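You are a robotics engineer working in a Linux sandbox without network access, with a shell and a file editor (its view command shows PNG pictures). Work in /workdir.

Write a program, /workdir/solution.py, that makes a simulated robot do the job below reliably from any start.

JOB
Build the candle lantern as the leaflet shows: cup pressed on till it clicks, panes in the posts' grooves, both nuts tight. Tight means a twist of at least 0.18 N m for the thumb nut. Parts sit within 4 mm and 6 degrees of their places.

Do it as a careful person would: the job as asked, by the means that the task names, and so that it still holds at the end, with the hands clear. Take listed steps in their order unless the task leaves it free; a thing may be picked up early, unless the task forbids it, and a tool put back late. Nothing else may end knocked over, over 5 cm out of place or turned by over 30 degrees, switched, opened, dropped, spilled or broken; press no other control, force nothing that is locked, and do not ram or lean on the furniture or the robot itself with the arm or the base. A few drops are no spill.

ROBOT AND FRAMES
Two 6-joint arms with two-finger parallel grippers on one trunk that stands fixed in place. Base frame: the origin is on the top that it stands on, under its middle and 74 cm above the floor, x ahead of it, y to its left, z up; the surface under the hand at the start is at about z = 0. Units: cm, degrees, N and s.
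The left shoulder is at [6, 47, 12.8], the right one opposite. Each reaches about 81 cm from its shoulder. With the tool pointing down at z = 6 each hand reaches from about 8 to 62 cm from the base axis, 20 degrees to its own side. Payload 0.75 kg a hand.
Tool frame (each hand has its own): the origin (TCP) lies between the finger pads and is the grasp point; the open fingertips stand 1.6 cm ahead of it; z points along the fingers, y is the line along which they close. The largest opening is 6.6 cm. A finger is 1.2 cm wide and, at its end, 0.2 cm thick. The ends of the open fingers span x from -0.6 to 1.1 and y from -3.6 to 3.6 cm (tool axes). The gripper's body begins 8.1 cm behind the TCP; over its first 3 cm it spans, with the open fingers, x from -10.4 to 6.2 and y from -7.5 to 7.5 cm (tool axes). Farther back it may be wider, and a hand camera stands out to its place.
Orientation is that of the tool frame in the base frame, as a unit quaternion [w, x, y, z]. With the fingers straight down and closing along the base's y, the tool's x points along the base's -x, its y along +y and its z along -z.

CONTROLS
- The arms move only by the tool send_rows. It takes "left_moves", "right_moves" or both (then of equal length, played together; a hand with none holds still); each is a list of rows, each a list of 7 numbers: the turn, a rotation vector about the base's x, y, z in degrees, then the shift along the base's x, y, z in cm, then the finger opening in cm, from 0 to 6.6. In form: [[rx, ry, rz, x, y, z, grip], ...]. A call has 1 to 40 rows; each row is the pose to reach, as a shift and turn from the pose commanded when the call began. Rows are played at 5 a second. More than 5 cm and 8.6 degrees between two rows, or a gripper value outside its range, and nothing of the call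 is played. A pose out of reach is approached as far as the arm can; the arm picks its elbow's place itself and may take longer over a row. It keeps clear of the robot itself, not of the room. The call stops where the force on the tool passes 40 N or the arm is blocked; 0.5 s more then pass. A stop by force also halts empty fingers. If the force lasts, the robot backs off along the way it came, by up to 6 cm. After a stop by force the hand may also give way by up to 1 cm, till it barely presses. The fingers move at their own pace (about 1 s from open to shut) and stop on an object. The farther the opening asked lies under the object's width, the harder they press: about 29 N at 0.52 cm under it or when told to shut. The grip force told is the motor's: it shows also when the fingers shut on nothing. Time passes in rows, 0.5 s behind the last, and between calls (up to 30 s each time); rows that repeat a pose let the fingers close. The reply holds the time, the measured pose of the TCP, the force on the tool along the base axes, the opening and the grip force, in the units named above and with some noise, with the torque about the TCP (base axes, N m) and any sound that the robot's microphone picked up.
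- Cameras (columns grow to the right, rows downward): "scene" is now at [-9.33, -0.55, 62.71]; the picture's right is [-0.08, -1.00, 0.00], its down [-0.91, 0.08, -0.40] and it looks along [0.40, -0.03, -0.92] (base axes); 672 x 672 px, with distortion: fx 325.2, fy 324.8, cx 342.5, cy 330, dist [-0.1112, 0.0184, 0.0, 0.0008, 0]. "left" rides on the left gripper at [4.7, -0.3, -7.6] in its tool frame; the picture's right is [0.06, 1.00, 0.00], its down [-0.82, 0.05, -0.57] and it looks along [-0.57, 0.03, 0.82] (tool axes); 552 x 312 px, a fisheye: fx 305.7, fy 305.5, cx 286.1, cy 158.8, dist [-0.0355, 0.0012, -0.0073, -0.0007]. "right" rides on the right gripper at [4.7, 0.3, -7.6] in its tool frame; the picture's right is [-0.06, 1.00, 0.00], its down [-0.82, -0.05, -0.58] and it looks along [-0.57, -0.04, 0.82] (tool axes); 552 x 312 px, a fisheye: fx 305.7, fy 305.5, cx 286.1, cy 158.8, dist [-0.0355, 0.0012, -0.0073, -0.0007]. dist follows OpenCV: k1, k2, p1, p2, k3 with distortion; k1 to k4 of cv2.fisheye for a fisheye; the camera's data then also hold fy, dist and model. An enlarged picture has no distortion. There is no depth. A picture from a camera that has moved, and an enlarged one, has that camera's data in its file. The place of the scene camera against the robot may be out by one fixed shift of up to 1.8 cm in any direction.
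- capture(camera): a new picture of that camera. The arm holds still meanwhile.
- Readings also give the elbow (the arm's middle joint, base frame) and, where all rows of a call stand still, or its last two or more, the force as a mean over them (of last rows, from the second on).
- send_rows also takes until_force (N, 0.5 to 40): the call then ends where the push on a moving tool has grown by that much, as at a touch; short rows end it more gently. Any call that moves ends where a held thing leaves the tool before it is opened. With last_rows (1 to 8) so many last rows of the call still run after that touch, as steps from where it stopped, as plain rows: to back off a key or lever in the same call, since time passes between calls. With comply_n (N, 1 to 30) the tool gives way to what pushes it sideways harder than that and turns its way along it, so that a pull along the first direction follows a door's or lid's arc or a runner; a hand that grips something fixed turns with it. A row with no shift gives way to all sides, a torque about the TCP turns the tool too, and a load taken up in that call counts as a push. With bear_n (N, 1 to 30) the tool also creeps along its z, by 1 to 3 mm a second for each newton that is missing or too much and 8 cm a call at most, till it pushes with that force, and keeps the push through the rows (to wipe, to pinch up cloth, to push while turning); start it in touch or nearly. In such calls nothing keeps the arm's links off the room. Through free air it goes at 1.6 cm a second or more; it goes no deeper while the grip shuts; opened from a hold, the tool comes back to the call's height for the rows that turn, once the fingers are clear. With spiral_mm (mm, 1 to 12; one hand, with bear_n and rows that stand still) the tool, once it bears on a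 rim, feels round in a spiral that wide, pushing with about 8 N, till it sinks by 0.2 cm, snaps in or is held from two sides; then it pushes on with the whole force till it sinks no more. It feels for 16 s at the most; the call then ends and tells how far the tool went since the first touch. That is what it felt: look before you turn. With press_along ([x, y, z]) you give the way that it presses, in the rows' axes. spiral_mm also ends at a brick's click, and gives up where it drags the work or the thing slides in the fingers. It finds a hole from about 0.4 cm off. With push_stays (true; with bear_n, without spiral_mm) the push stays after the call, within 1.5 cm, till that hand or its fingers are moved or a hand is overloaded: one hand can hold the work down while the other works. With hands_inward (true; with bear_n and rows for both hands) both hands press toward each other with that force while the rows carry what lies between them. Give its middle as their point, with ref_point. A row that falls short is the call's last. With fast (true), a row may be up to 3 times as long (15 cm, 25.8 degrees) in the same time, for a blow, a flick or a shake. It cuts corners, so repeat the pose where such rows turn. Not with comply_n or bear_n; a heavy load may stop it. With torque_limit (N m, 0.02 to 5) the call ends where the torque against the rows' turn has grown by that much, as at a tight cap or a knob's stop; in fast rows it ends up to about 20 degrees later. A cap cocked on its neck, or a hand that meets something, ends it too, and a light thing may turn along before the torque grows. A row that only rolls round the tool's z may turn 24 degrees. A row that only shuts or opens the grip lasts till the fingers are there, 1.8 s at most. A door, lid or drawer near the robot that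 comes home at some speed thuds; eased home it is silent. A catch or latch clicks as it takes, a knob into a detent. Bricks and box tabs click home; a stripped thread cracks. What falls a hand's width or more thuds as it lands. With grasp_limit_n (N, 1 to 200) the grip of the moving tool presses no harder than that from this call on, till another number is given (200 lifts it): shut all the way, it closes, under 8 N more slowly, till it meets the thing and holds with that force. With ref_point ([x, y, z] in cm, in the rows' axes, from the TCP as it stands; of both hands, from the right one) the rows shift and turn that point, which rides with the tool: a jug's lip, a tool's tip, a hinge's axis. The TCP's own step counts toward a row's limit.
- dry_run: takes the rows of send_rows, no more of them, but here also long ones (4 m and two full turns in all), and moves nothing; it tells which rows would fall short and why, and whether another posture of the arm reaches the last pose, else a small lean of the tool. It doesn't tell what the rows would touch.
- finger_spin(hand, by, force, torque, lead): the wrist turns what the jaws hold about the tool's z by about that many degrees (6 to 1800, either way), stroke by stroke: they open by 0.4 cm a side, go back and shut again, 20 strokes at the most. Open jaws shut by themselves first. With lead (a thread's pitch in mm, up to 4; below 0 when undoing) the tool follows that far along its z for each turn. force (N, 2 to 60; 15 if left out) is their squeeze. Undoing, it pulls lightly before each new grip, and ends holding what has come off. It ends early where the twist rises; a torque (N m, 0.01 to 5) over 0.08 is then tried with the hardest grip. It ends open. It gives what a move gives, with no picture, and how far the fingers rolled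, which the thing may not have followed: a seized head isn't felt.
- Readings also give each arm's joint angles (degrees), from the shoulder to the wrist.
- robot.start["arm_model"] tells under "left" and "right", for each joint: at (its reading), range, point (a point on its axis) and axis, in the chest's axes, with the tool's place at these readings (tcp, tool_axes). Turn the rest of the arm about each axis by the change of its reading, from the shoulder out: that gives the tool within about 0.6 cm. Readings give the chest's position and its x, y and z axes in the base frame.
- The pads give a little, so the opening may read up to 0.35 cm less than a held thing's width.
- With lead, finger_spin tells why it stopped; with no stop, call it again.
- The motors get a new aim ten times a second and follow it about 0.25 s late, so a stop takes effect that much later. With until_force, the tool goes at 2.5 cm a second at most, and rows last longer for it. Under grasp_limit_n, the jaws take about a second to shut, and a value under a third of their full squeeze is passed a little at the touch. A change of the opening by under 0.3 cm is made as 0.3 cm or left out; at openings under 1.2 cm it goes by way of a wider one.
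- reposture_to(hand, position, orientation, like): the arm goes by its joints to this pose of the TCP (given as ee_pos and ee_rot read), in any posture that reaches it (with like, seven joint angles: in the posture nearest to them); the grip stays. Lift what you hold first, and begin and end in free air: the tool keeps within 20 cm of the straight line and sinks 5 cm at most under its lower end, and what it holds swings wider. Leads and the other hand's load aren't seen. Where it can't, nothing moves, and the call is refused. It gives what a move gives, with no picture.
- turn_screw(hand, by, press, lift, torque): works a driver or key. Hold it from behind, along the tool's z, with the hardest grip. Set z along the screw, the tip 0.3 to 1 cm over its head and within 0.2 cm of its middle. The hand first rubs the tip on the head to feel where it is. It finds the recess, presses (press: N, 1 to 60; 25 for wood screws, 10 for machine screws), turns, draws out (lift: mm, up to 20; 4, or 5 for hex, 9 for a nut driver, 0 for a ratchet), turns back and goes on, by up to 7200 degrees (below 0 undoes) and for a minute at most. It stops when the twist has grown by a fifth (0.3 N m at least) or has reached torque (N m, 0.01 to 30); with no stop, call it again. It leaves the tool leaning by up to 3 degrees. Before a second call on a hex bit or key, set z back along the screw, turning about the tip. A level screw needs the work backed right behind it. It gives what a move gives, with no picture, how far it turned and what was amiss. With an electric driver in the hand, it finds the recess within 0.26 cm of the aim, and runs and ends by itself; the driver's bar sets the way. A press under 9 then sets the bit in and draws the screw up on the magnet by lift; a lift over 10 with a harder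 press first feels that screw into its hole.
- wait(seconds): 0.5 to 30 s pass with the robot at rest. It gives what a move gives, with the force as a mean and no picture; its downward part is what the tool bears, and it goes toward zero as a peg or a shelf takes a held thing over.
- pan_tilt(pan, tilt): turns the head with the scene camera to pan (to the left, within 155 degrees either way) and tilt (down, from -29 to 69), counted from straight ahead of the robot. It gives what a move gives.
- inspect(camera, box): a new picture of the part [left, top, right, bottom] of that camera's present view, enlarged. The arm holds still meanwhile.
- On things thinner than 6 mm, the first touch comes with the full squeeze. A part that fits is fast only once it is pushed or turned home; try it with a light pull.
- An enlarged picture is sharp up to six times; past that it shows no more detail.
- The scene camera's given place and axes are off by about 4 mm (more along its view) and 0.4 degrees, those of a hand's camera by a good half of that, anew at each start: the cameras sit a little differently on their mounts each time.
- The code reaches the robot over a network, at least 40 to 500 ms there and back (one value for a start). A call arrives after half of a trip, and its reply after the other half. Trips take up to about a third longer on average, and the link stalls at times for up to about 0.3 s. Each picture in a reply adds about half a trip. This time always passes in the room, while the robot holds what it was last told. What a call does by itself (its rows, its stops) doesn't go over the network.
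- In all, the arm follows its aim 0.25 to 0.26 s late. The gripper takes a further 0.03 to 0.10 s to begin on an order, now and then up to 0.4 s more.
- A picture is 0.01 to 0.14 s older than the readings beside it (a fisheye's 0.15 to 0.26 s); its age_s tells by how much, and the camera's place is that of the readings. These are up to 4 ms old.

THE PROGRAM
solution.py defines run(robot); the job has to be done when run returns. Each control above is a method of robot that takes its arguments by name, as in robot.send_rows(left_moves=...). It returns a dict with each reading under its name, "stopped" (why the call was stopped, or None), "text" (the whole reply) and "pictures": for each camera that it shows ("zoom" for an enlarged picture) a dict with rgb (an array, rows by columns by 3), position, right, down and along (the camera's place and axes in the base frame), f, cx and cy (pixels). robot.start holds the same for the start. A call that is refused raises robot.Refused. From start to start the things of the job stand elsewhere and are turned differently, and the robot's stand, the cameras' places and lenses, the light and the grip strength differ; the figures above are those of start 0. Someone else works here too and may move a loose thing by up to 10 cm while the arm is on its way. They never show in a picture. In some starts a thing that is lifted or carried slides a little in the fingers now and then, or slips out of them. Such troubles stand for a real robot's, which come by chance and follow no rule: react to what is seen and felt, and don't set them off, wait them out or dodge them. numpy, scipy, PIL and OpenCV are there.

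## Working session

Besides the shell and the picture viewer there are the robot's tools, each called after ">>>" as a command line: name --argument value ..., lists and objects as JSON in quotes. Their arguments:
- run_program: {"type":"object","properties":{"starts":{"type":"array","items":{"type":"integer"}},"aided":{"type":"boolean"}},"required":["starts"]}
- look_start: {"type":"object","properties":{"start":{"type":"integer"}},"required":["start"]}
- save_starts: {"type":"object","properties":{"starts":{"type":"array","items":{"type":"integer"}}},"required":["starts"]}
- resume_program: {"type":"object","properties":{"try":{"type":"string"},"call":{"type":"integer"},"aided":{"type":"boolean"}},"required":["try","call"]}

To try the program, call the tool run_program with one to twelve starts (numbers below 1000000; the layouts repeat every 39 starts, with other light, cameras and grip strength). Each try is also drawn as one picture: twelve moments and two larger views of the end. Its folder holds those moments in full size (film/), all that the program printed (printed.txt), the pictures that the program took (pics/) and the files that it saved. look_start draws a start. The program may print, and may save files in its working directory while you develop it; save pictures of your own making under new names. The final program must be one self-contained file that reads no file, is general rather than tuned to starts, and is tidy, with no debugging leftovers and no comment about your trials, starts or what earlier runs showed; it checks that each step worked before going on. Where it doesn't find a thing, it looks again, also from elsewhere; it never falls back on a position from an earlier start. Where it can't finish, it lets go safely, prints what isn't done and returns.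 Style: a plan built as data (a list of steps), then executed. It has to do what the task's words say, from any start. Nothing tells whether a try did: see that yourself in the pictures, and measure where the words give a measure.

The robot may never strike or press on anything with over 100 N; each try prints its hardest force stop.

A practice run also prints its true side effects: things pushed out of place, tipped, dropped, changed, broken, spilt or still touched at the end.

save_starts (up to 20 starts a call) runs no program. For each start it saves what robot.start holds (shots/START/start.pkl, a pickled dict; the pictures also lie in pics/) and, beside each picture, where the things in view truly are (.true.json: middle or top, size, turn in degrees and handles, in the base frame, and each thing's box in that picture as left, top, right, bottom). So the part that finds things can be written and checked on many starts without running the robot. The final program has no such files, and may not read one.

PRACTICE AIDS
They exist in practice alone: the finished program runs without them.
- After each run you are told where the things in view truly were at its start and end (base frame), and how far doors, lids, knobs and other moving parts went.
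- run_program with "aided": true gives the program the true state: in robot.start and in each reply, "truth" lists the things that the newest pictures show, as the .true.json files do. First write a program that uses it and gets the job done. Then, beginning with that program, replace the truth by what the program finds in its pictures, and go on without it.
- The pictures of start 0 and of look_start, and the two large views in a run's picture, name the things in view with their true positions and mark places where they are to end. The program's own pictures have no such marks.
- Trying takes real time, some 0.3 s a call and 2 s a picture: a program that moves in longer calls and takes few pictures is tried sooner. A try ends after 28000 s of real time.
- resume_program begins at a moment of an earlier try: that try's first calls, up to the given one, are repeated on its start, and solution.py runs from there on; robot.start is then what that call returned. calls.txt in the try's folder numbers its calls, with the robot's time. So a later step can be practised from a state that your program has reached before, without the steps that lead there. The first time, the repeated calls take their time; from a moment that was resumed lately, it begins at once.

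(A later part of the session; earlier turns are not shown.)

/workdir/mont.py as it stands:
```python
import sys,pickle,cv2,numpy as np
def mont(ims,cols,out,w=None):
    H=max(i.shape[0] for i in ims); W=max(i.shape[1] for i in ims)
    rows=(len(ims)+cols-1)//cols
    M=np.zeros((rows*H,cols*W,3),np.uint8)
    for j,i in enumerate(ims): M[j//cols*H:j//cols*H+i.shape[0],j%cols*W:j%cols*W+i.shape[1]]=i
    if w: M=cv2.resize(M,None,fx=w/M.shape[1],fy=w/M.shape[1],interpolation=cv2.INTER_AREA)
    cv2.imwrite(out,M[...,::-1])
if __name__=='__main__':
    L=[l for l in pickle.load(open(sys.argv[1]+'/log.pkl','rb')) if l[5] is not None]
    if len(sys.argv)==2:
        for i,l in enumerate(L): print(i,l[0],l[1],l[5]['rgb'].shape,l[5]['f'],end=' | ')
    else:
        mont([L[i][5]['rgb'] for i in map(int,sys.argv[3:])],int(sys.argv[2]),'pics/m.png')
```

View /workdir/pics/m.png

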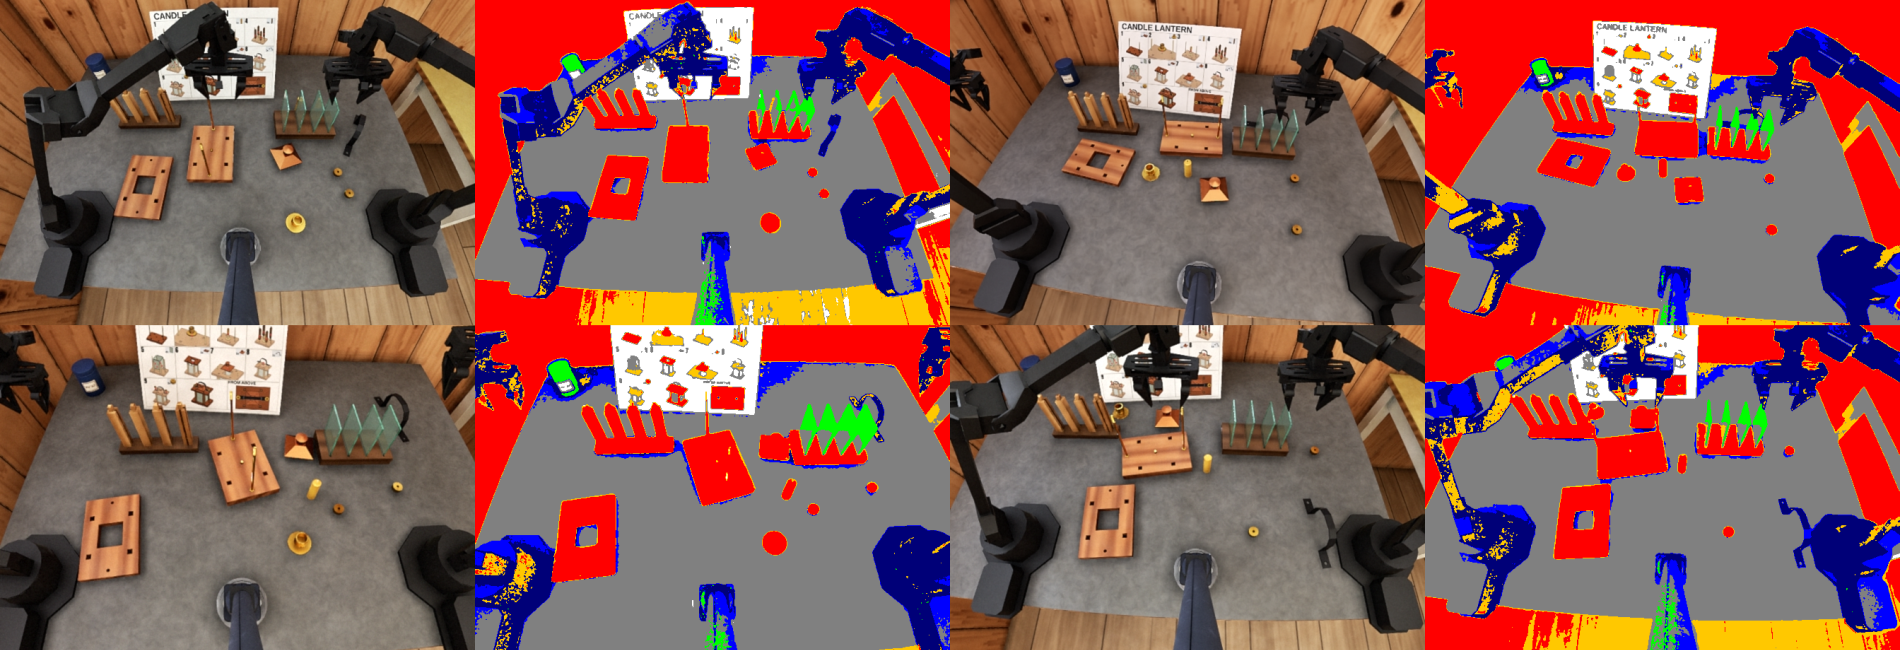

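```bash
cd /workdir && wc -l src/*.py dev.py harness.py && cat src/a_geom.py src/b_shape.py src/c_parts.py
```

```text
   79 src/a_geom.py
  140 src/b_shape.py
  177 src/c_parts.py
  295 src/d_view.py
  135 src/e_kin.py
  174 src/f_arm.py
   88 src/g_plan.py
   61 src/h_sight.py
  239 src/j_job.py
  101 src/k_build.py
   25 dev.py
   84 harness.py
 1598 total
from functools import cache, cached_property
from itertools import product

import cv2
import numpy as np
from scipy.sparse.csgraph import dijkstra
from scipy.spatial.transform import Rotation

X, Y, Z = np.eye(3)


# ---------------------------------------------------------------- geometry (cm, degrees)

def rot(vector):
    """Rotation matrix of a rotation vector in degrees."""
    return cv2.Rodrigues(np.radians(np.asarray(vector, float)))[0]


def turn_of(matrix):
    """Rotation vector, in degrees, of a rotation matrix or a pose."""
    return Rotation.from_matrix(matrix[:3, :3]).as_rotvec(degrees=True)


def pose(place=(0, 0, 0), axes=np.eye(3)):
    result = np.eye(4)
    result[:3, :3], result[:3, 3] = axes, place
    return result


def flat(x, y, yaw=0.0, z=0.0):
    """Pose of an upright thing."""
    return pose((x, y, z), rot(yaw * Z))


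def inv(frame):
    return pose(-frame[:3, :3].T @ frame[:3, 3], frame[:3, :3].T)


def apply(frame, points):
    return np.asarray(points, float) @ frame[:3, :3].T + frame[:3, 3]


def shifted(frame, shift):
    return pose(frame[:3, 3] + shift, frame[:3, :3])


def yaw_of(frame):
    return np.degrees(np.arctan2(frame[1, 0], frame[0, 0]))


def lean_of(frame):
    return np.degrees(np.arccos(np.clip(frame[2, 2], -1, 1)))


def wrap(angle, period=360.0):
    return (angle + period / 2) % period - period / 2


def length(vector):
    return np.linalg.norm(vector, axis=-1)


def unit(vector):
    return vector / np.maximum(length(vector), 1e-9)[..., None]


def offset(goal, frame):
    """Shift and turn, in the world's axes, that take frame to goal."""
    return np.r_[goal[:3, 3] - frame[:3, 3], turn_of(goal[:3, :3] @ frame[:3, :3].T)]


def moved(frame, step):
    """Inverse of offset."""
    return pose(frame[:3, 3] + step[:3], rot(step[3:]) @ frame[:3, :3])


def hand_down(heading, tilt=0.0):
    """Tool axes: fingers down, camera looking along heading, fingertips swung that way by tilt."""
    return rot(heading * Z) @ rot(-tilt * Y) @ np.diag([-1.0, 1.0, -1.0])


# ---------------------------------------------------------------- shapes

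def oblong(half_x, half_y, z, x=0.0, y=0.0):
    return np.array([[x + a * half_x, y + b * half_y, z] for a, b in ((-1, -1), (1, -1), (1, 1), (-1, 1))])


def ring(radius, z, x=0.0, y=0.0, sides=20):
    angles = np.arange(sides) * 2 * np.pi / sides
    return np.c_[x + radius * np.cos(angles), y + radius * np.sin(angles), np.full(sides, z)]


class Shape:
    """A thing's outline: edges that pictures show, and convex solids that hide what is behind them."""

    def __init__(self):
        self.edges = np.zeros((0, 14))  # two ends, the two faces' normals, outline only, weight
        self.solids = []                # planes (normal, distance) of each solid
        self.corners = []
        self.clear = False              # glass hides nothing

    def line(self, start, end, normal, other=None, outline=False, weight=1.0):
        other = normal if other is None else other
        self.edges = np.vstack([self.edges, np.r_[start, end, normal, other, outline, weight]])
        return self

    def loop(self, points, normal=Z, weight=1.0):
        for start, end in zip(points, np.roll(points, -1, 0)):
            self.line(start, end, normal, weight=weight)
        return self

    def block(self, low, high, weights=(1.0, 1.0, 1.0), solid=True):
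        """A solid between two polygons; weights are for its lower rim, its sides and its upper rim."""
        count = len(low)
        middle = np.r_[low, high].mean(0)
        after = np.roll(np.arange(count), -1)
        normals = unit(np.vstack([np.cross(low[after] - low, high - low),
                                  np.cross(low[1] - low[0], low[2] - low[1]),
                                  np.cross(high[1] - high[0], high[2] - high[1])]))
        anchors = np.vstack([low, low[:1], high[:1]])
        normals *= np.sign(np.sum(normals * (anchors - middle), 1))[:, None]
        for i, j in enumerate(after):
            if weights[0]:
                self.line(low[i], low[j], normals[i], normals[-2], weight=weights[0])
            if weights[1]:
                self.line(low[j], high[j], normals[i], normals[j], count > 8, weights[1])
            if weights[2]:
                self.line(high[i], high[j], normals[i], normals[-1], weight=weights[2])
        if solid:
            self.solids.append(np.c_[normals, np.sum(normals * anchors, 1)])
            self.corners.append(np.r_[low, high])
        return self

    def box(self, half_x, half_y, bottom, top, x=0.0, y=0.0, **options):
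        return self.block(oblong(half_x, half_y, bottom, x, y), oblong(half_x, half_y, top, x, y), **options)

    def round(self, radius, bottom, top, x=0.0, y=0.0, sides=20, **options):
        return self.block(ring(radius, bottom, x, y, sides), ring(radius, top, x, y, sides), **options)

    def hides(self, points, eye, margin=-0.03):
        """Which of the points a solid hides from the eye (all in the shape's own frame)."""
        hidden = np.zeros(len(points), bool)
        for planes in () if self.clear else self.solids:
            at_point = points @ planes[:, :3].T - planes[:, 3] - margin
            at_eye = planes[:, :3] @ eye - planes[:, 3] - margin
            slope = at_eye - at_point
            crossing = -at_point / np.where(np.abs(slope) < 1e-9, 1e-9, slope)
            enters = np.where(slope < 0, crossing, 0).max(1).clip(0)
            leaves = np.where(slope >= 0, crossing, 1).min(1).clip(None, 1)
            hidden |= enters < leaves
        return hidden

    @cached_property
    def cloud(self):
        """Points along the edges of its solids."""
        points = []
        for corners in self.corners:
            low, high = np.split(corners, 2)
            for start, end in zip(np.r_[low, high, low], np.r_[np.roll(low, 1, 0), np.roll(high, 1, 0), high]):
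                points.append(np.linspace(start, end, int(length(end - start) / 0.9) + 1, endpoint=False))
        return np.vstack(points)

    @cached_property
    def bounds(self):
        """The middle and the half sides of the box around it."""
        low, high = self.cloud.min(0), self.cloud.max(0)
        return (low + high) / 2, (high - low) / 2

    @cached_property
    def planes(self):
        return np.vstack(self.solids), np.cumsum([0] + [len(solid) for solid in self.solids[:-1]])

    def distance(self, points):
        """How near the nearest of the points (in its own frame) comes, up to FAR."""
        middle, half = self.bounds
        points = points[np.all(np.abs(points - middle) < half + FAR, 1)]
        if not len(points):
            return FAR
        planes, starts = self.planes
        return min(FAR, np.maximum.reduceat(points @ planes[:, :3].T - planes[:, 3], starts, 1).min())


FAR = 3.0


def gap(shape, frame, other, other_frame):
    """The distance between two shapes, up to FAR; below zero where they overlap."""
    between = inv(other_frame) @ frame
    (middle, half), (other_middle, other_half) = shape.bounds, other.bounds
    if np.any(np.abs(apply(between, middle) - other_middle) > other_half + np.abs(between[:3, :3]) @ half + FAR):
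        return FAR
    return min(other.distance(apply(between, shape.cloud)), shape.distance(apply(inv(between), other.cloud)))


class Body:
    """Something with a pose: free in the room, or riding on a parent (a hand, the lantern's base)."""

    def __init__(self, name, shape=None, local=np.eye(4), parent=None):
        self.name, self.shape, self.local, self.parent = name, shape, local.copy(), parent

    @property
    def pose(self):
        return self.local if self.parent is None else self.parent.pose @ self.local

    @pose.setter
    def pose(self, value):
        self.local = value.copy() if self.parent is None else inv(self.parent.pose) @ value

    @property
    def place(self):
        return self.pose[:3, 3]

    def attach(self, parent):
        now = self.pose
        self.parent = parent
        self.pose = now

    def rides_on(self, other):
        return self is other or (self.parent is not None and self.parent.rides_on(other))


# ---------------------------------------------------------------- the kit's parts (origin: middle of the foot)

BOARD = 2.2       # thickness of the base
SOCKET = 4.8      # the posts' sockets, from the base's middle
ROD = 8.5         # the rods, from the base's middle
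ROD_TOP = 19.0
POST = 13.0       # a post between its shoulders
TENON = 1.5
PANE = 12.9
FRAME = 1.6
CORNERS = ((1, 1), (-1, 1), (-1, -1), (1, -1))


def base_shape():
    shape = Shape().box(10, 6.8, 0, BOARD, weights=(0.3, 0.5, 1))
    for a, b in CORNERS:
        shape.loop(oblong(0.54, 0.54, BOARD, a * SOCKET, b * SOCKET), weight=1.5)
    for x in (-ROD, ROD):
        shape.round(0.29, BOARD + 0.3, ROD_TOP - 0.05, x, sides=12, weights=(0, 0.6, 1))
        shape.round(0.59, BOARD, BOARD + 0.3, x, sides=6, weights=(0.3, 0, 1))
    return shape.round(0.38, BOARD, BOARD + 0.7, sides=12)


def frame_shape():
    shape = Shape().box(10, 6.8, 0, FRAME, weights=(0.3, 0.5, 1), solid=False)
    for side in (-1, 1):
        shape.box(3.5, 6.8, 0, FRAME, x=6.5 * side, weights=(0, 0, 0))
        shape.box(3.2, 1.9, 0, FRAME, y=4.9 * side, weights=(0, 0, 0))
        shape.loop(ring(0.4, FRAME, side * ROD, sides=12), weight=1.5)
    for a, b in CORNERS:
        shape.loop(oblong(0.59, 0.59, FRAME, a * SOCKET, b * SOCKET), weight=1.5)
    return shape.loop(oblong(3.0, 3.0, FRAME))


def post_shape(grooves=True):
    """A post; its grooves are in the faces that look along +x and +y."""
    shape = Shape().box(1.09, 1.09, 0, POST)
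    for shoulder, way in ((POST, 1), (0, -1)):
        neck = shoulder + way * (TENON - 0.15)
        shape.box(0.5, 0.5, shoulder, neck, weights=(0.5, 1, 1))
        shape.block(oblong(0.5, 0.5, neck), oblong(0.35, 0.35, shoulder + way * TENON), weights=(0, 0, 0.7))
    if grooves:
        for out, across in ((X, Y), (Y, X)):
            for side in (-0.25, 0.25):
                lip = 1.09 * out + side * across
                shape.line(lip, lip + POST * Z, out, weight=0.7)
                shape.line(lip + POST * Z, 0.5 * out + side * across + POST * Z, Z)
    return shape


def pane_shape():
    shape = Shape().box(4.15, 0.16, 0, PANE)
    shape.clear = True
    return shape


def cup_shape():
    shape = Shape().round(2.8, 0, 0.25, sides=32, weights=(0.4, 0, 1))
    shape.round(0.9, 0.25, 1.25, weights=(0, 0.5, 0)).round(1.41, 1.25, 3.4, weights=(0.4, 1, 1))
    return shape.loop(ring(1.13, 3.4))


def candle_shape():
    shape = Shape().round(1.05, 0.2, 6.7).round(0.08, 7.0, 7.77, sides=10, weights=(0, 0.3, 1))
    return shape.block(ring(1.05, 6.7), ring(0.75, 7.0), weights=(0, 0, 0.3))


def hood_shape():
    shape = Shape().box(2.85, 2.85, 0, 0.8, weights=(0, 0, 0)).box(3.9, 3.9, 0.8, 1.1, weights=(0.5, 0, 1))
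    shape.block(oblong(3.9, 3.9, 1.1), oblong(1.4, 1.4, 3.22), weights=(0, 1, 1))
    shape.round(1.29, 3.22, 5.0, weights=(0.3, 0.7, 0))
    return shape.block(ring(1.62, 5.0), ring(0.1, 5.6), weights=(1, 0, 0))


def strap_shape():
    shape = Shape()
    for side in (-1, 1):
        shape.box(2.27, 1.1, 0, 0.25, side * 7.43, weights=(0.5, 0, 1))
        shape.loop(ring(0.41, 0.25, side * ROD, sides=12))
    half = np.array([(5.31, 0.25), (5.13, 4.5), (3.96, 6.5), (1.81, 7.48)])
    arch = np.r_[half, half[::-1] * [-1, 1]]
    for start, end in zip(arch, arch[1:]):
        out = unit(end - start)[::-1] * [0.115, -0.115]
        side = np.array([start - out, start + out, end + out, end - out])
        shape.block(np.insert(side, 1, -0.9, 1), np.insert(side, 1, 0.9, 1), weights=(0.7, 0, 0.7))
    return shape


def nut_shape():
    shape = Shape().round(0.75, 0, 0.5, sides=12, weights=(0, 0, 0)).round(1.28, 0.5, 1.6, weights=(0.7, 1, 1))
    return shape.loop(ring(0.34, 1.6, sides=12), weight=2)


def rack_shape(half_x, half_y, height):
    return Shape().box(half_x, half_y, 0, height, weights=(0.3, 0.5, 1))


def finger_outline():
    """The edges of the open fingers that their own camera sees."""
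    shape = Shape()
    for side in (-1, 1):
        near, far = np.array([0.86, 3.3 * side, 1.58]), np.array([-0.15, 3.3 * side, 1.58])
        shape.line(near, far, -Z, weight=2).line(far, far + [-0.67, 0, -4], -Z)
        shape.line(near + 0.05 * side * Y, near + [0.425, 1.45 * side, -2.5], -Z)
    return shape


@cache
def hand_shape(opening):
    """The gripper's solids in its tool frame."""
    shape, none = Shape(), (0, 0, 0)
    for side in (-1, 1):
        inner = side * opening / 2
        shape.block(oblong(0.58, 0.13, 1.62, 0.35, inner + side * 0.1),
                    oblong(1.9, 1.2, -4.6, 0.55, inner + side * 1.17), weights=none)
        shape.box(2.2, 1.0, -8.1, -4.6, 0.3, inner + side * 1.45, weights=none)
    shape.box(2.6, 7.5, -10.8, -8.1, weights=none).box(3.0, 2.6, -21, -10.8, weights=none)
    return shape.box(3.9, 2.4, -13.5, -8.1, -6.5, weights=none)


def limb_shape(half, span):
    return Shape().box(half, half, -half, span + half, weights=(0, 0, 0))


def pedestal_shape():
    shape = Shape().round(11.0, 0, 1.2, sides=8, weights=(0, 0, 0)).round(7.5, 0, 14, sides=8, weights=(0, 0, 0))
    return shape.box(7, 6, 0, 7, x=-13, weights=(0, 0, 0))


def mast_shape(head):
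    shape = Shape().round(5.7, 0, 2.5, sides=12, weights=(0, 0, 0))
    return shape.block(oblong(3, 3, 0), oblong(3, 3, head[2] - 8, head[0] - 3, head[1]), weights=(0, 0, 0))


WIDE = 6.6  # the hand's largest opening
PAD = 0.25  # the middle of the finger pads, along the tool's x


class Kind:
    """A kind of part: its shape, the turn that leaves it looking the same, and how it is gripped."""

    def __init__(self, name, shape, period, width=0.0, points=(), every=15, depth=0.0):
        self.name, self.shape, self.period, self.width, self.depth = name, shape, period, width, depth
        self.holds = list(product(np.array(points, float), range(0, 360, every)))
        self.round = period == 15
        self.opening = min(width + (2.0 if width > 1 else 0.95), WIDE)
        self.height = shape.cloud[:, 2].max()
        self.point = np.array([PAD, 0, depth])  # where the hand holds it, in the tool's frame

    def grips(self, tilt):
        """Poses of the tool in the part's frame."""
        return [pose(point, hand_down(heading, tilt)) @ pose(-self.point) for point, heading in self.holds]

    def clear_of(self, tool, spare=1.0):
        """The tool drawn back from a grip until the fingertips are off the part."""
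        return tool @ pose(-(self.height - self.holds[0][0][2] - self.depth + 1.6 + spare) * Z)


BASE = Kind("base", base_shape(), 180)
CUP = Kind("cup", cup_shape(), 15, 2.82, [(0, 0, 2.4)], depth=0.5)
CANDLE = Kind("candle", candle_shape(), 15, 2.1, [(0, 0, 5.6)], depth=0.3)
CORNER_POST = Kind("post", post_shape(), 360, 2.18, [(0, 0, 11.3)], 90)
GLASS = Kind("pane", pane_shape(), 180, 0.3, [(0, 0, 10.4)], 180)
TOP_FRAME = Kind("frame", frame_shape(), 180, 3.8, [(0, 4.9, 0.9), (0, -4.9, 0.9)], 180, 0.95)
HOOD = Kind("hood", hood_shape(), 90, 3.24, [(0, 0, 4.6)], depth=0.4)
STRAP = Kind("strap", strap_shape(), 180, 1.8, [(0, 0, 7.5)], 180, 0.3)
NUT = Kind("nut", nut_shape(), 15, 2.54, [(0, 0, 1.1)], depth=0.95)
POST_RACK = Kind("post rack", rack_shape(2.17, 11.0, 2.0), 180)
PANE_RACK = Kind("pane rack", rack_shape(5.2, 10.0, 2.73), 180)


class Part(Body):
    def __init__(self, kind, frame):
        super().__init__(kind.name, kind.shape, frame)
        self.kind = kind
```

```bash
cd /workdir && cat src/d_view.py src/e_kin.py
```

```text
# ---------------------------------------------------------------- pictures

def camera_pose(picture):
    axes = np.array([picture["right"], picture["down"], picture["along"]], float).T
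    return pose(picture["position"], Rotation.from_matrix(axes).as_matrix())


class Lens:
    def __init__(self, picture):
        self.focal = np.array([picture["f"], picture.get("fy", picture["f"])])
        self.centre = np.array([picture["cx"], picture["cy"]])
        self.size = np.array(picture["rgb"].shape[1::-1])
        self.model = picture.get("model")
        self.dist = np.asarray(picture.get("dist", np.zeros(5)), float)

    def project(self, points):
        """Pixels of points given in the camera's frame."""
        plane = points[..., :2] / np.maximum(points[..., 2:], 1e-3)
        k = self.dist
        if self.model == "fisheye":
            radius = np.maximum(length(plane), 1e-9)[..., None]
            a = np.minimum(np.arctan(radius), 1.3)
            plane = plane / radius * a * (1 + k[0] * a**2 + k[1] * a**4 + k[2] * a**6 + k[3] * a**8)
        elif self.model:
            plane = plane.clip(-3, 3)
            x, y = plane[..., 0], plane[..., 1]
            r2 = x * x + y * y
            gain = 1 + k[0] * r2 + k[1] * r2**2 + k[4] * r2**3
            plane = np.stack([x * gain + 2 * k[2] * x * y + k[3] * (r2 + 2 * x * x),
                              y * gain + 2 * k[3] * x * y + k[2] * (r2 + 2 * y * y)], -1)
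        return plane * self.focal + self.centre - PIXEL_CENTRE

    def rays(self, pixels):
        """Directions, in the camera's frame, of pixels."""
        pixels = np.asarray(pixels, float).reshape(-1, 1, 2) + PIXEL_CENTRE
        matrix = np.array([[self.focal[0], 0, self.centre[0]], [0, self.focal[1], self.centre[1]], [0, 0, 1]])
        undo = cv2.fisheye.undistortPoints if self.model == "fisheye" else cv2.undistortPoints
        plane = undo(pixels, matrix, self.dist).reshape(-1, 2)
        return unit(np.c_[plane, np.ones(len(plane))])


PIXEL_CENTRE = 0.5


class View:
    """A picture, and the camera (a Body) that took it."""

    def __init__(self, picture, camera):
        self.rgb, self.lens, self.camera = picture["rgb"], Lens(picture), camera
        light = cv2.GaussianBlur(np.sqrt(self.rgb.astype(np.float32) + 12) * 16, (0, 0), 0.8)
        self.slopes = [cv2.Sobel(light, cv2.CV_32F, *order, ksize=3) / 8 for order in ((1, 0), (0, 1))]
        self._maps = {}

    def project(self, points):
        return self.lens.project(apply(inv(self.camera.pose), points))

    def inside(self, pixels, margin=3):
        return np.all((pixels > margin) & (pixels < self.lens.size - 1 - margin), -1)

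    def on_level(self, pixels, z):
        """Where the pixels' rays meet the level z."""
        eye = self.camera.pose
        rays = self.lens.rays(pixels) @ eye[:3, :3].T
        return eye[:3, 3] + rays * ((z - eye[2, 3]) / np.minimum(rays[:, 2], -1e-3))[:, None]

    def colours(self, points):
        pixels = np.rint(self.project(points)).astype(int).clip(0, self.lens.size - 1)
        return self.rgb[pixels[..., 1], pixels[..., 0]].astype(float)

    def hidden(self, points, bodies):
        hidden = np.zeros(len(points), bool)
        for body in bodies:
            back = inv(body.pose)
            hidden |= body.shape.hides(apply(back, points), apply(back, self.camera.place))
        return hidden

    def samples(self, body, screens, spacing=5.0):
        """Points along the body's visible edges: place and direction (its own frame) and weight."""
        edges, frame = body.shape.edges, body.pose
        eye = apply(inv(frame), self.camera.place)
        facing = [np.sum(unit(eye - edges[:, :3]) * edges[:, k:k + 3], 1) for k in (6, 9)]
        edges = edges[np.where(edges[:, 12] > 0, facing[0] * facing[1] < 0, np.maximum(*facing) > 0.03)]
        span = length(self.project(apply(frame, edges[:, :3])) - self.project(apply(frame, edges[:, 3:6])))
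        counts = np.clip(np.rint(span / spacing), 1, 40).astype(int)
        index = np.repeat(np.arange(len(edges)), counts)
        share = (np.arange(len(index)) - np.repeat(np.cumsum(counts) - counts, counts) + 1.0) / (counts[index] + 1)
        along = (edges[:, 3:6] - edges[:, :3])[index]
        points = edges[index, :3] + along * share[:, None]
        weights = edges[index, 13] * np.minimum(span / counts / spacing, 1.0)[index]
        world = apply(frame, points)
        keep = self.inside(self.project(world)) & (apply(inv(self.camera.pose), world)[:, 2] > 2)
        keep[keep] = ~self.hidden(world[keep], {body, *screens})
        return points[keep], unit(along[keep]), weights[keep]

    def normals(self, points, directions):
        """Pixels of edge points, and the direction across the edge there."""
        pixels = self.project(points)
        along = unit(self.project(points + 0.02 * directions) - pixels)
        return pixels, np.stack([-along[..., 1], along[..., 0]], -1)

    def profiles(self, pixels, normals, reach):
        """Strength of edges that run the right way, sampled across each edge point."""
        steps = np.arange(-reach, reach + 1, dtype=np.float32)
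        along = np.c_[normals[:, 1], -normals[:, 0]]
        total = [0, 0]
        for side in (-1.5, 0, 1.5):
            grid = ((pixels + side * along)[:, None] + steps[None, :, None] * normals[:, None]).astype(np.float32)
            total = [t + cv2.remap(s, grid, None, cv2.INTER_LINEAR) / 3 for t, s in zip(total, self.slopes)]
        across, lengthwise = [length(total[0] * n[:, None, :1] + total[1] * n[:, None, 1:]) for n in (normals, along)]
        return np.sqrt(np.maximum(across**2 - lengthwise**2, 0))

    def edge_maps(self, blur):
        """For eight directions, how near each pixel is to an edge of that direction (0 to 1)."""
        if blur not in self._maps:
            maps = []
            for angle in np.arange(8) * np.pi / 8:
                c, s = float(np.cos(angle)), float(np.sin(angle))
                across = (c * self.slopes[0] + s * self.slopes[1])**2
                lengthwise = (c * self.slopes[1] - s * self.slopes[0])**2
                strength = np.sqrt(np.maximum(across.sum(2) - 3 * lengthwise.sum(2), 0))
                strength = strength**2 / (strength**2 + EDGE_LEVEL**2)
                wide = cv2.dilate(strength, np.ones((2 * (blur // 2) + 1,) * 2, np.uint8))
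                maps.append(np.pad(cv2.GaussianBlur(wide, (0, 0), 0.3 + blur / 2), 1))
            self._maps[blur] = np.array(maps)
        return self._maps[blur]

    def edge_scores(self, pixels, normals, blur):
        bins = np.rint(np.arctan2(normals[..., 1], normals[..., 0]) * 8 / np.pi).astype(int) % 8
        cells = (np.rint(pixels) + 1).clip(0, self.lens.size + 1).astype(int)
        return self.edge_maps(blur)[bins, cells[..., 1], cells[..., 0]]


EDGE_LEVEL = 4.0


# ---------------------------------------------------------------- fitting shapes to pictures

class Loose:
    """A body whose pose a fit may change, with how far (cm, degrees) about its pivot it is likely to be out."""

    def __init__(self, body, shift=0.0, turn=0.0, pivot=(0, 0, 0), axes=np.eye(3), doubt=None):
        self.body, self.pivot = body, pose(pivot)
        spread = np.r_[np.ones(3) * shift, np.ones(3) * turn].clip(1e-4)
        self.root = np.kron(np.eye(2), axes) * spread if doubt is None else np.linalg.cholesky(doubt)
        self.first = body.local.copy()

    def frame(self):
        return self.body.pose @ self.pivot

    def step(self, amount):
        self.body.pose = moved(self.frame(), self.root @ amount) @ inv(self.pivot)

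    def strain(self):
        """How far it has gone, in units of the likely error."""
        first = self.first if self.body.parent is None else self.body.parent.pose @ self.first
        return np.linalg.solve(self.root, offset(self.frame(), first @ self.pivot))

    def undo(self):
        self.body.local = self.first.copy()


class Trace:
    """The edge points of one body in one view."""

    def __init__(self, view, body, screens, spacing=5.0):
        self.view, self.body = view, body
        self.points, self.directions, self.weights = view.samples(body, screens, spacing)

    def locate(self):
        frame = self.body.pose
        self.world = apply(frame, self.points)
        self.pixels, self.normals = self.view.normals(self.world, self.directions @ frame[:3, :3].T)

    def flow(self, loose):
        """Pixel motion of each point for each unit of each loose body's error."""
        eye = inv(self.view.camera.pose)
        local = apply(eye, self.world)
        jacobian = np.stack([self.view.lens.project(local + 0.01 * axis) - self.pixels for axis in eye[:3, :3].T], -1)
        blocks = []
        for item in loose:
            sign = int(self.body.rides_on(item.body)) - int(self.view.camera.rides_on(item.body))
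            lever = np.radians(np.cross((self.world - item.frame()[:3, 3])[:, None], jacobian))
            blocks.append(sign * 100 * np.concatenate([jacobian, lever], 2) @ item.root)
        return np.concatenate(blocks, 2)

    def match(self, reach, width):
        """For each point: the distance to the likeliest edge across it, and how clear that edge is."""
        strength = self.view.profiles(self.pixels, self.normals, reach + 1)
        left, mid, right = strength[:, :-2], strength[:, 1:-1], strength[:, 2:]
        places = np.arange(-reach, reach + 1) + (0.5 * (left - right) / np.minimum(left - 2 * mid + right, -1e-6)).clip(-1, 1)
        clear = ((mid >= left) & (mid > right)) * mid**2 / (mid**2 + EDGE_LEVEL**2)
        best = np.argmax(clear * mid**0.3 * np.exp(-0.5 * (places / width)**2), 1)
        rows = np.arange(len(best))
        return places[rows, best], clear[rows, best]


class Fit:
    """Moves loose bodies until their shapes' edges lie on the pictures' edges."""

    def __init__(self, views, bodies, loose, screens=()):
        self.views, self.bodies, self.loose = views, bodies, loose
        self.screens = [*bodies, *screens]
        self.support, self.seen, self.doubt = {}, {}, None

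    def traces(self, spacing=5.0):
        traces = [Trace(view, body, self.screens, spacing) for view in self.views for body in self.bodies]
        return [trace for trace in traces if len(trace.points) > 2]

    def state(self):
        return [item.body.local.copy() for item in self.loose]

    def restore(self, state):
        for item, local in zip(self.loose, state):
            item.body.local = local.copy()

    def step(self, amount):
        for k, item in enumerate(self.loose):
            item.step(amount[6 * k:6 * k + 6])

    def refine(self, widths=(4, 3, 2, 1.5, 1, 1), traces=None):
        traces = self.traces() if traces is None else traces
        size = 6 * len(self.loose)
        for width in widths:
            normal, pull = np.eye(size), -np.concatenate([item.strain() for item in self.loose])
            self.support = dict.fromkeys(self.bodies, 0.0)
            self.seen = dict.fromkeys(self.bodies, 1e-6)
            for trace in traces:
                trace.locate()
                miss, clear = trace.match(int(2 * width + 1), width)
                rows = np.einsum("ni,nij->nj", trace.normals, trace.flow(self.loose))
                weight = trace.weights * clear / (1 + (miss / (0.8 * width))**2)**2 / (1.2 * width)**2
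                normal += rows.T @ (rows * weight[:, None])
                pull += rows.T @ (miss * weight)
                self.support[trace.body] += np.sum(trace.weights * clear * np.exp(-0.5 * miss**2))
                self.seen[trace.body] += trace.weights.sum()
            self.doubt = np.linalg.inv(normal)
            self.step(self.doubt @ pull)
        return self

    def quality(self, body=None):
        """The share of a body's expected edges (or of all) that the pictures bear out."""
        bodies = self.bodies if body is None else [body]
        return sum(self.support[b] for b in bodies) / sum(self.seen[b] for b in bodies)

    def search(self, tries=3000, keep=5):
        """Try many poses within the likely error, refine the best few, and stay with the best."""
        traces = self.traces(7.0)
        if not traces:
            return self.refine(traces=traces)
        for trace in traces:
            trace.locate()
        start, size = self.state(), 6 * len(self.loose)
        flows = [trace.flow(self.loose) for trace in traces]
        picks = [np.linspace(0, len(t.points) - 1, min(len(t.points), 120)).astype(int) for t in traces]
        total = sum(trace.weights.sum() for trace in traces)

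        def score(amounts, blur):
            result = -0.003 * np.sum(amounts**2, 1)
            for trace, flow, pick in zip(traces, flows, picks):
                pixels = trace.pixels[pick] + (amounts @ flow[pick].reshape(-1, size).T).reshape(len(amounts), -1, 2)
                hits = trace.view.edge_scores(pixels, trace.normals[pick], blur) @ trace.weights[pick]
                result = result + hits * len(trace.points) / len(pick) / total
            return result

        stacked = np.concatenate([flow.reshape(-1, size) for flow in flows])
        power, ways = np.linalg.eigh(2 * stacked.T @ stacked / len(stacked))
        sway = np.sqrt(power.clip(1e-9))
        random = np.random.default_rng(0)
        amounts = np.vstack([np.zeros(size), 1.2 * random.standard_normal((tries, size))])
        blur = int(np.clip(sway.max() / 5, 2, 8))
        scores = score(amounts, blur)
        seeds = []
        for index in np.argsort(-scores):
            if all(length((amounts[index] - seed) @ ways * sway) > 1.5 * blur for seed in seeds):
                seeds.append(amounts[index])
                if len(seeds) == 3 * keep:
                    break
        seeds = np.array(seeds)
        for stride, blur in ((blur, blur), (blur / 2, blur), (2.5, 2), (1.5, 2), (1.0, 2)):
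            jumps = random.standard_normal((len(seeds), 60, size)) * np.minimum(0.5, 0.6 * stride / sway) @ ways.T
            jumps[:, 0] = 0
            trials = seeds[:, None] + jumps
            scores = score(trials.reshape(-1, size), blur).reshape(len(seeds), -1)
            seeds = trials[np.arange(len(seeds)), scores.argmax(1)]
        results = []
        for seed in seeds[np.argsort(-scores.max(1))[:keep]]:
            self.restore(start)
            self.step(seed)
            self.refine((3, 2, 1.5, 1), traces)
            strain = np.concatenate([item.strain() for item in self.loose])
            results.append((self.quality() - 0.003 * strain @ strain, self.state()))
        self.restore(max(results, key=lambda result: result[0])[1])
        return self.refine((2, 1.5, 1, 1))


# ---------------------------------------------------------------- an arm's geometry

def quaternion_pose(place, quaternion):
    return pose(place, Rotation.from_quat(np.roll(quaternion, -1)).as_matrix())


class Linkage:
    """Waist, shoulder, elbow, forearm roll, wrist and tool roll, with the errors of their readings."""

    STRETCH = 59.0  # farthest that the wrist is taken from the shoulder
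    DRIFT = np.r_[[0.06] * 3, [0.15] * 3]  # what the model of the errors leaves unexplained

    def __init__(self, start, side):
        model, used = start["arm_model"][side], [0, 1, 3, 4, 5, 6]
        points = np.array(model["point"]) + start["chest position"]
        mirror = np.sign(model["axis"][0][2])
        self.signs = np.array([mirror, 1, 1, mirror, 1, mirror])
        self.used = used
        self.limits = np.array(model["range"])[used]
        self.shoulder = points[1]
        upper = points[3] - points[1]
        self.lengths = length(np.array([upper, points[5] - points[3], model["tcp"] - np.array(model["point"][5])]))
        outward = np.cross(model["axis"][1], Z)
        self.bend = np.degrees(np.arctan2(upper @ outward, upper[2])) - model["at"][1]
        # errors: six joint zeros, four sags, the shoulder's pose, the tool's pose, the drift
        self.errors = np.zeros(28)
        self.doubt = np.diag(np.r_[1.0, 1.0, 1.0, 2.5, 2.5, 3.5, [0.6] * 4, 1.0, 1.0, 0.2, [0.5] * 3,
                                   [0.06] * 3, [0.4] * 3, self.DRIFT]**2)
        self.last_look = None

    def chain(self, joints):
        """The tool's pose, and a point on each joint's axis and that axis."""
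        waist = rot(joints[0] * Z)
        elbow = self.shoulder + waist @ rot((joints[1] + self.bend) * Y)[:, 2] * self.lengths[0]
        forearm = waist @ rot((joints[1] + joints[2]) * Y)
        wrist = elbow + forearm[:, 2] * self.lengths[1]
        rolled = forearm @ rot(joints[3] * Z)
        tool = rolled @ rot(joints[4] * Y) @ rot(joints[5] * Z)
        points = np.array([self.shoulder, self.shoulder, elbow, wrist, wrist, wrist])
        axes = np.array([Z, waist[:, 1], waist[:, 1], forearm[:, 2], rolled[:, 1], tool[:, 2]])
        return pose(wrist + tool[:, 2] * self.lengths[2], tool), points, axes

    def told(self, joints):
        """The pose that the robot reports at these joint angles."""
        return self.chain(joints)[0]

    def limb_poses(self, joints):
        """Poses of the upper arm and the forearm, with z along them."""
        _, points, axes = self.chain(joints)
        ways = unit(np.diff(points[1:4], axis=0))
        return [pose(point, np.c_[np.cross(axes[1], way), axes[1], way]) for point, way in zip(points[1:3], ways)]

    def rows_for(self, start, end, stride):
        """How many rows the way between two postures takes."""
        steps = [self.jacobian(joints) @ (end - start) for joints in (start, (start + end) / 2, end)]
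        return int(max(max(length(step[:3]), length(step[3:]) / 2) for step in steps) / stride) + 1

    def jacobian(self, joints):
        tool, points, axes = self.chain(joints)
        return np.vstack([np.radians(np.cross(axes, tool[:3, 3] - points)).T, axes.T])

    def real(self, joints, errors=None):
        """Where the tool really is at these joint angles."""
        errors = self.errors if errors is None else errors
        load = np.degrees(self.jacobian(joints)[2]) / 50
        tool = self.told(joints + errors[:6] + load * np.r_[0, errors[6:10], 0])
        stand = pose(self.shoulder)
        return moved(moved(stand, errors[10:16]) @ inv(stand) @ tool @ moved(np.eye(4), errors[16:22]), errors[22:])

    def sensitivity(self, joints):
        now = self.real(joints)
        return np.array([offset(self.real(joints, self.errors + 0.01 * step), now) for step in np.eye(28)]).T * 100

    def expect(self, joints):
        """Get ready for a look from these joint angles; gives the covariance of the tool's pose."""
        travel = 99.0 if self.last_look is None else length(joints - self.last_look)
        keep = np.r_[np.ones(22), np.full(6, 0.9 * np.exp(-travel / 15))]
        self.errors *= keep
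        self.doubt = self.doubt * np.outer(keep, keep) + np.diag(np.r_[np.zeros(22), self.DRIFT**2] * (1 - keep**2))
        self.last_look = joints
        rows = self.sensitivity(joints)
        return rows @ self.doubt @ rows.T

    def learn(self, joints, seen, doubt):
        """Take in the tool's pose, and its covariance, as a look has corrected them."""
        rows = self.sensitivity(joints)
        before = rows @ self.doubt @ rows.T
        gain = self.doubt @ rows.T @ np.linalg.inv(before)
        self.doubt = self.doubt - gain @ (before - doubt) @ gain.T
        for _ in range(2):
            self.errors = self.errors + gain @ offset(seen, self.real(joints))

    def joints_told(self, goal, stretch=None):
        """Joint angles at which the robot reports this pose, or None where it is out of reach."""
        wrist = goal[:3, 3] - goal[:3, 2] * self.lengths[2] - self.shoulder
        span, (upper, fore, _) = length(wrist), self.lengths
        if not 8 < span < (stretch or upper + fore):
            return None
        waist = np.degrees(np.arctan2(wrist[1], wrist[0]))
        slope = np.degrees(np.arctan2(length(wrist[:2]), wrist[2]))
        first = slope - np.degrees(np.arccos((upper**2 + span**2 - fore**2) / (2 * upper * span))) - self.bend
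        second = slope + np.degrees(np.arccos((fore**2 + span**2 - upper**2) / (2 * fore * span)))
        rest = (rot(waist * Z) @ rot(second * Y)).T @ goal[:3, :3]
        wrist_angles = np.degrees([np.arctan2(rest[1, 2], rest[0, 2]), np.arccos(np.clip(rest[2, 2], -1, 1)),
                                   np.arctan2(rest[2, 1], -rest[2, 0])])
        return np.r_[waist, first, second - first, wrist_angles]

    def allowed(self, joints, spare=4.0):
        return (joints is not None and np.all(joints > self.limits[:, 0] + spare)
                and np.all(joints < self.limits[:, 1] - spare) and abs(joints[3]) < 110 and joints[4] > 12)

    def solve(self, goal, stretch=STRETCH):
        """Joint angles that really put the tool at goal, or None."""
        joints = self.joints_told(goal)
        for _ in range(3):
            if joints is None:
                return None
            told = goal @ inv(self.real(joints)) @ self.told(joints)
            joints = self.joints_told(told)
        if joints is None or self.joints_told(told, stretch) is None:
            return None
        return joints if self.allowed(joints) else None

    def sharpen(self, joints, reported):
        """Joint angles near the given ones that agree with a reported pose."""
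        scale = np.r_[[1 / 0.007] * 3, [1 / 0.04] * 3]
        rows = np.vstack([self.jacobian(joints) * scale[:, None], np.eye(6) / 0.1])
        gaps = np.r_[offset(reported, self.told(joints)) * scale, np.zeros(6)]
        return joints + np.linalg.lstsq(rows, gaps, rcond=None)[0]

    def read(self, reply, side):
        joints = np.array(reply[side + "_joint angles"])[self.used] * self.signs
        return self.sharpen(joints, quaternion_pose(reply[side + "_ee_pos"], reply[side + "_ee_rot"]))
```

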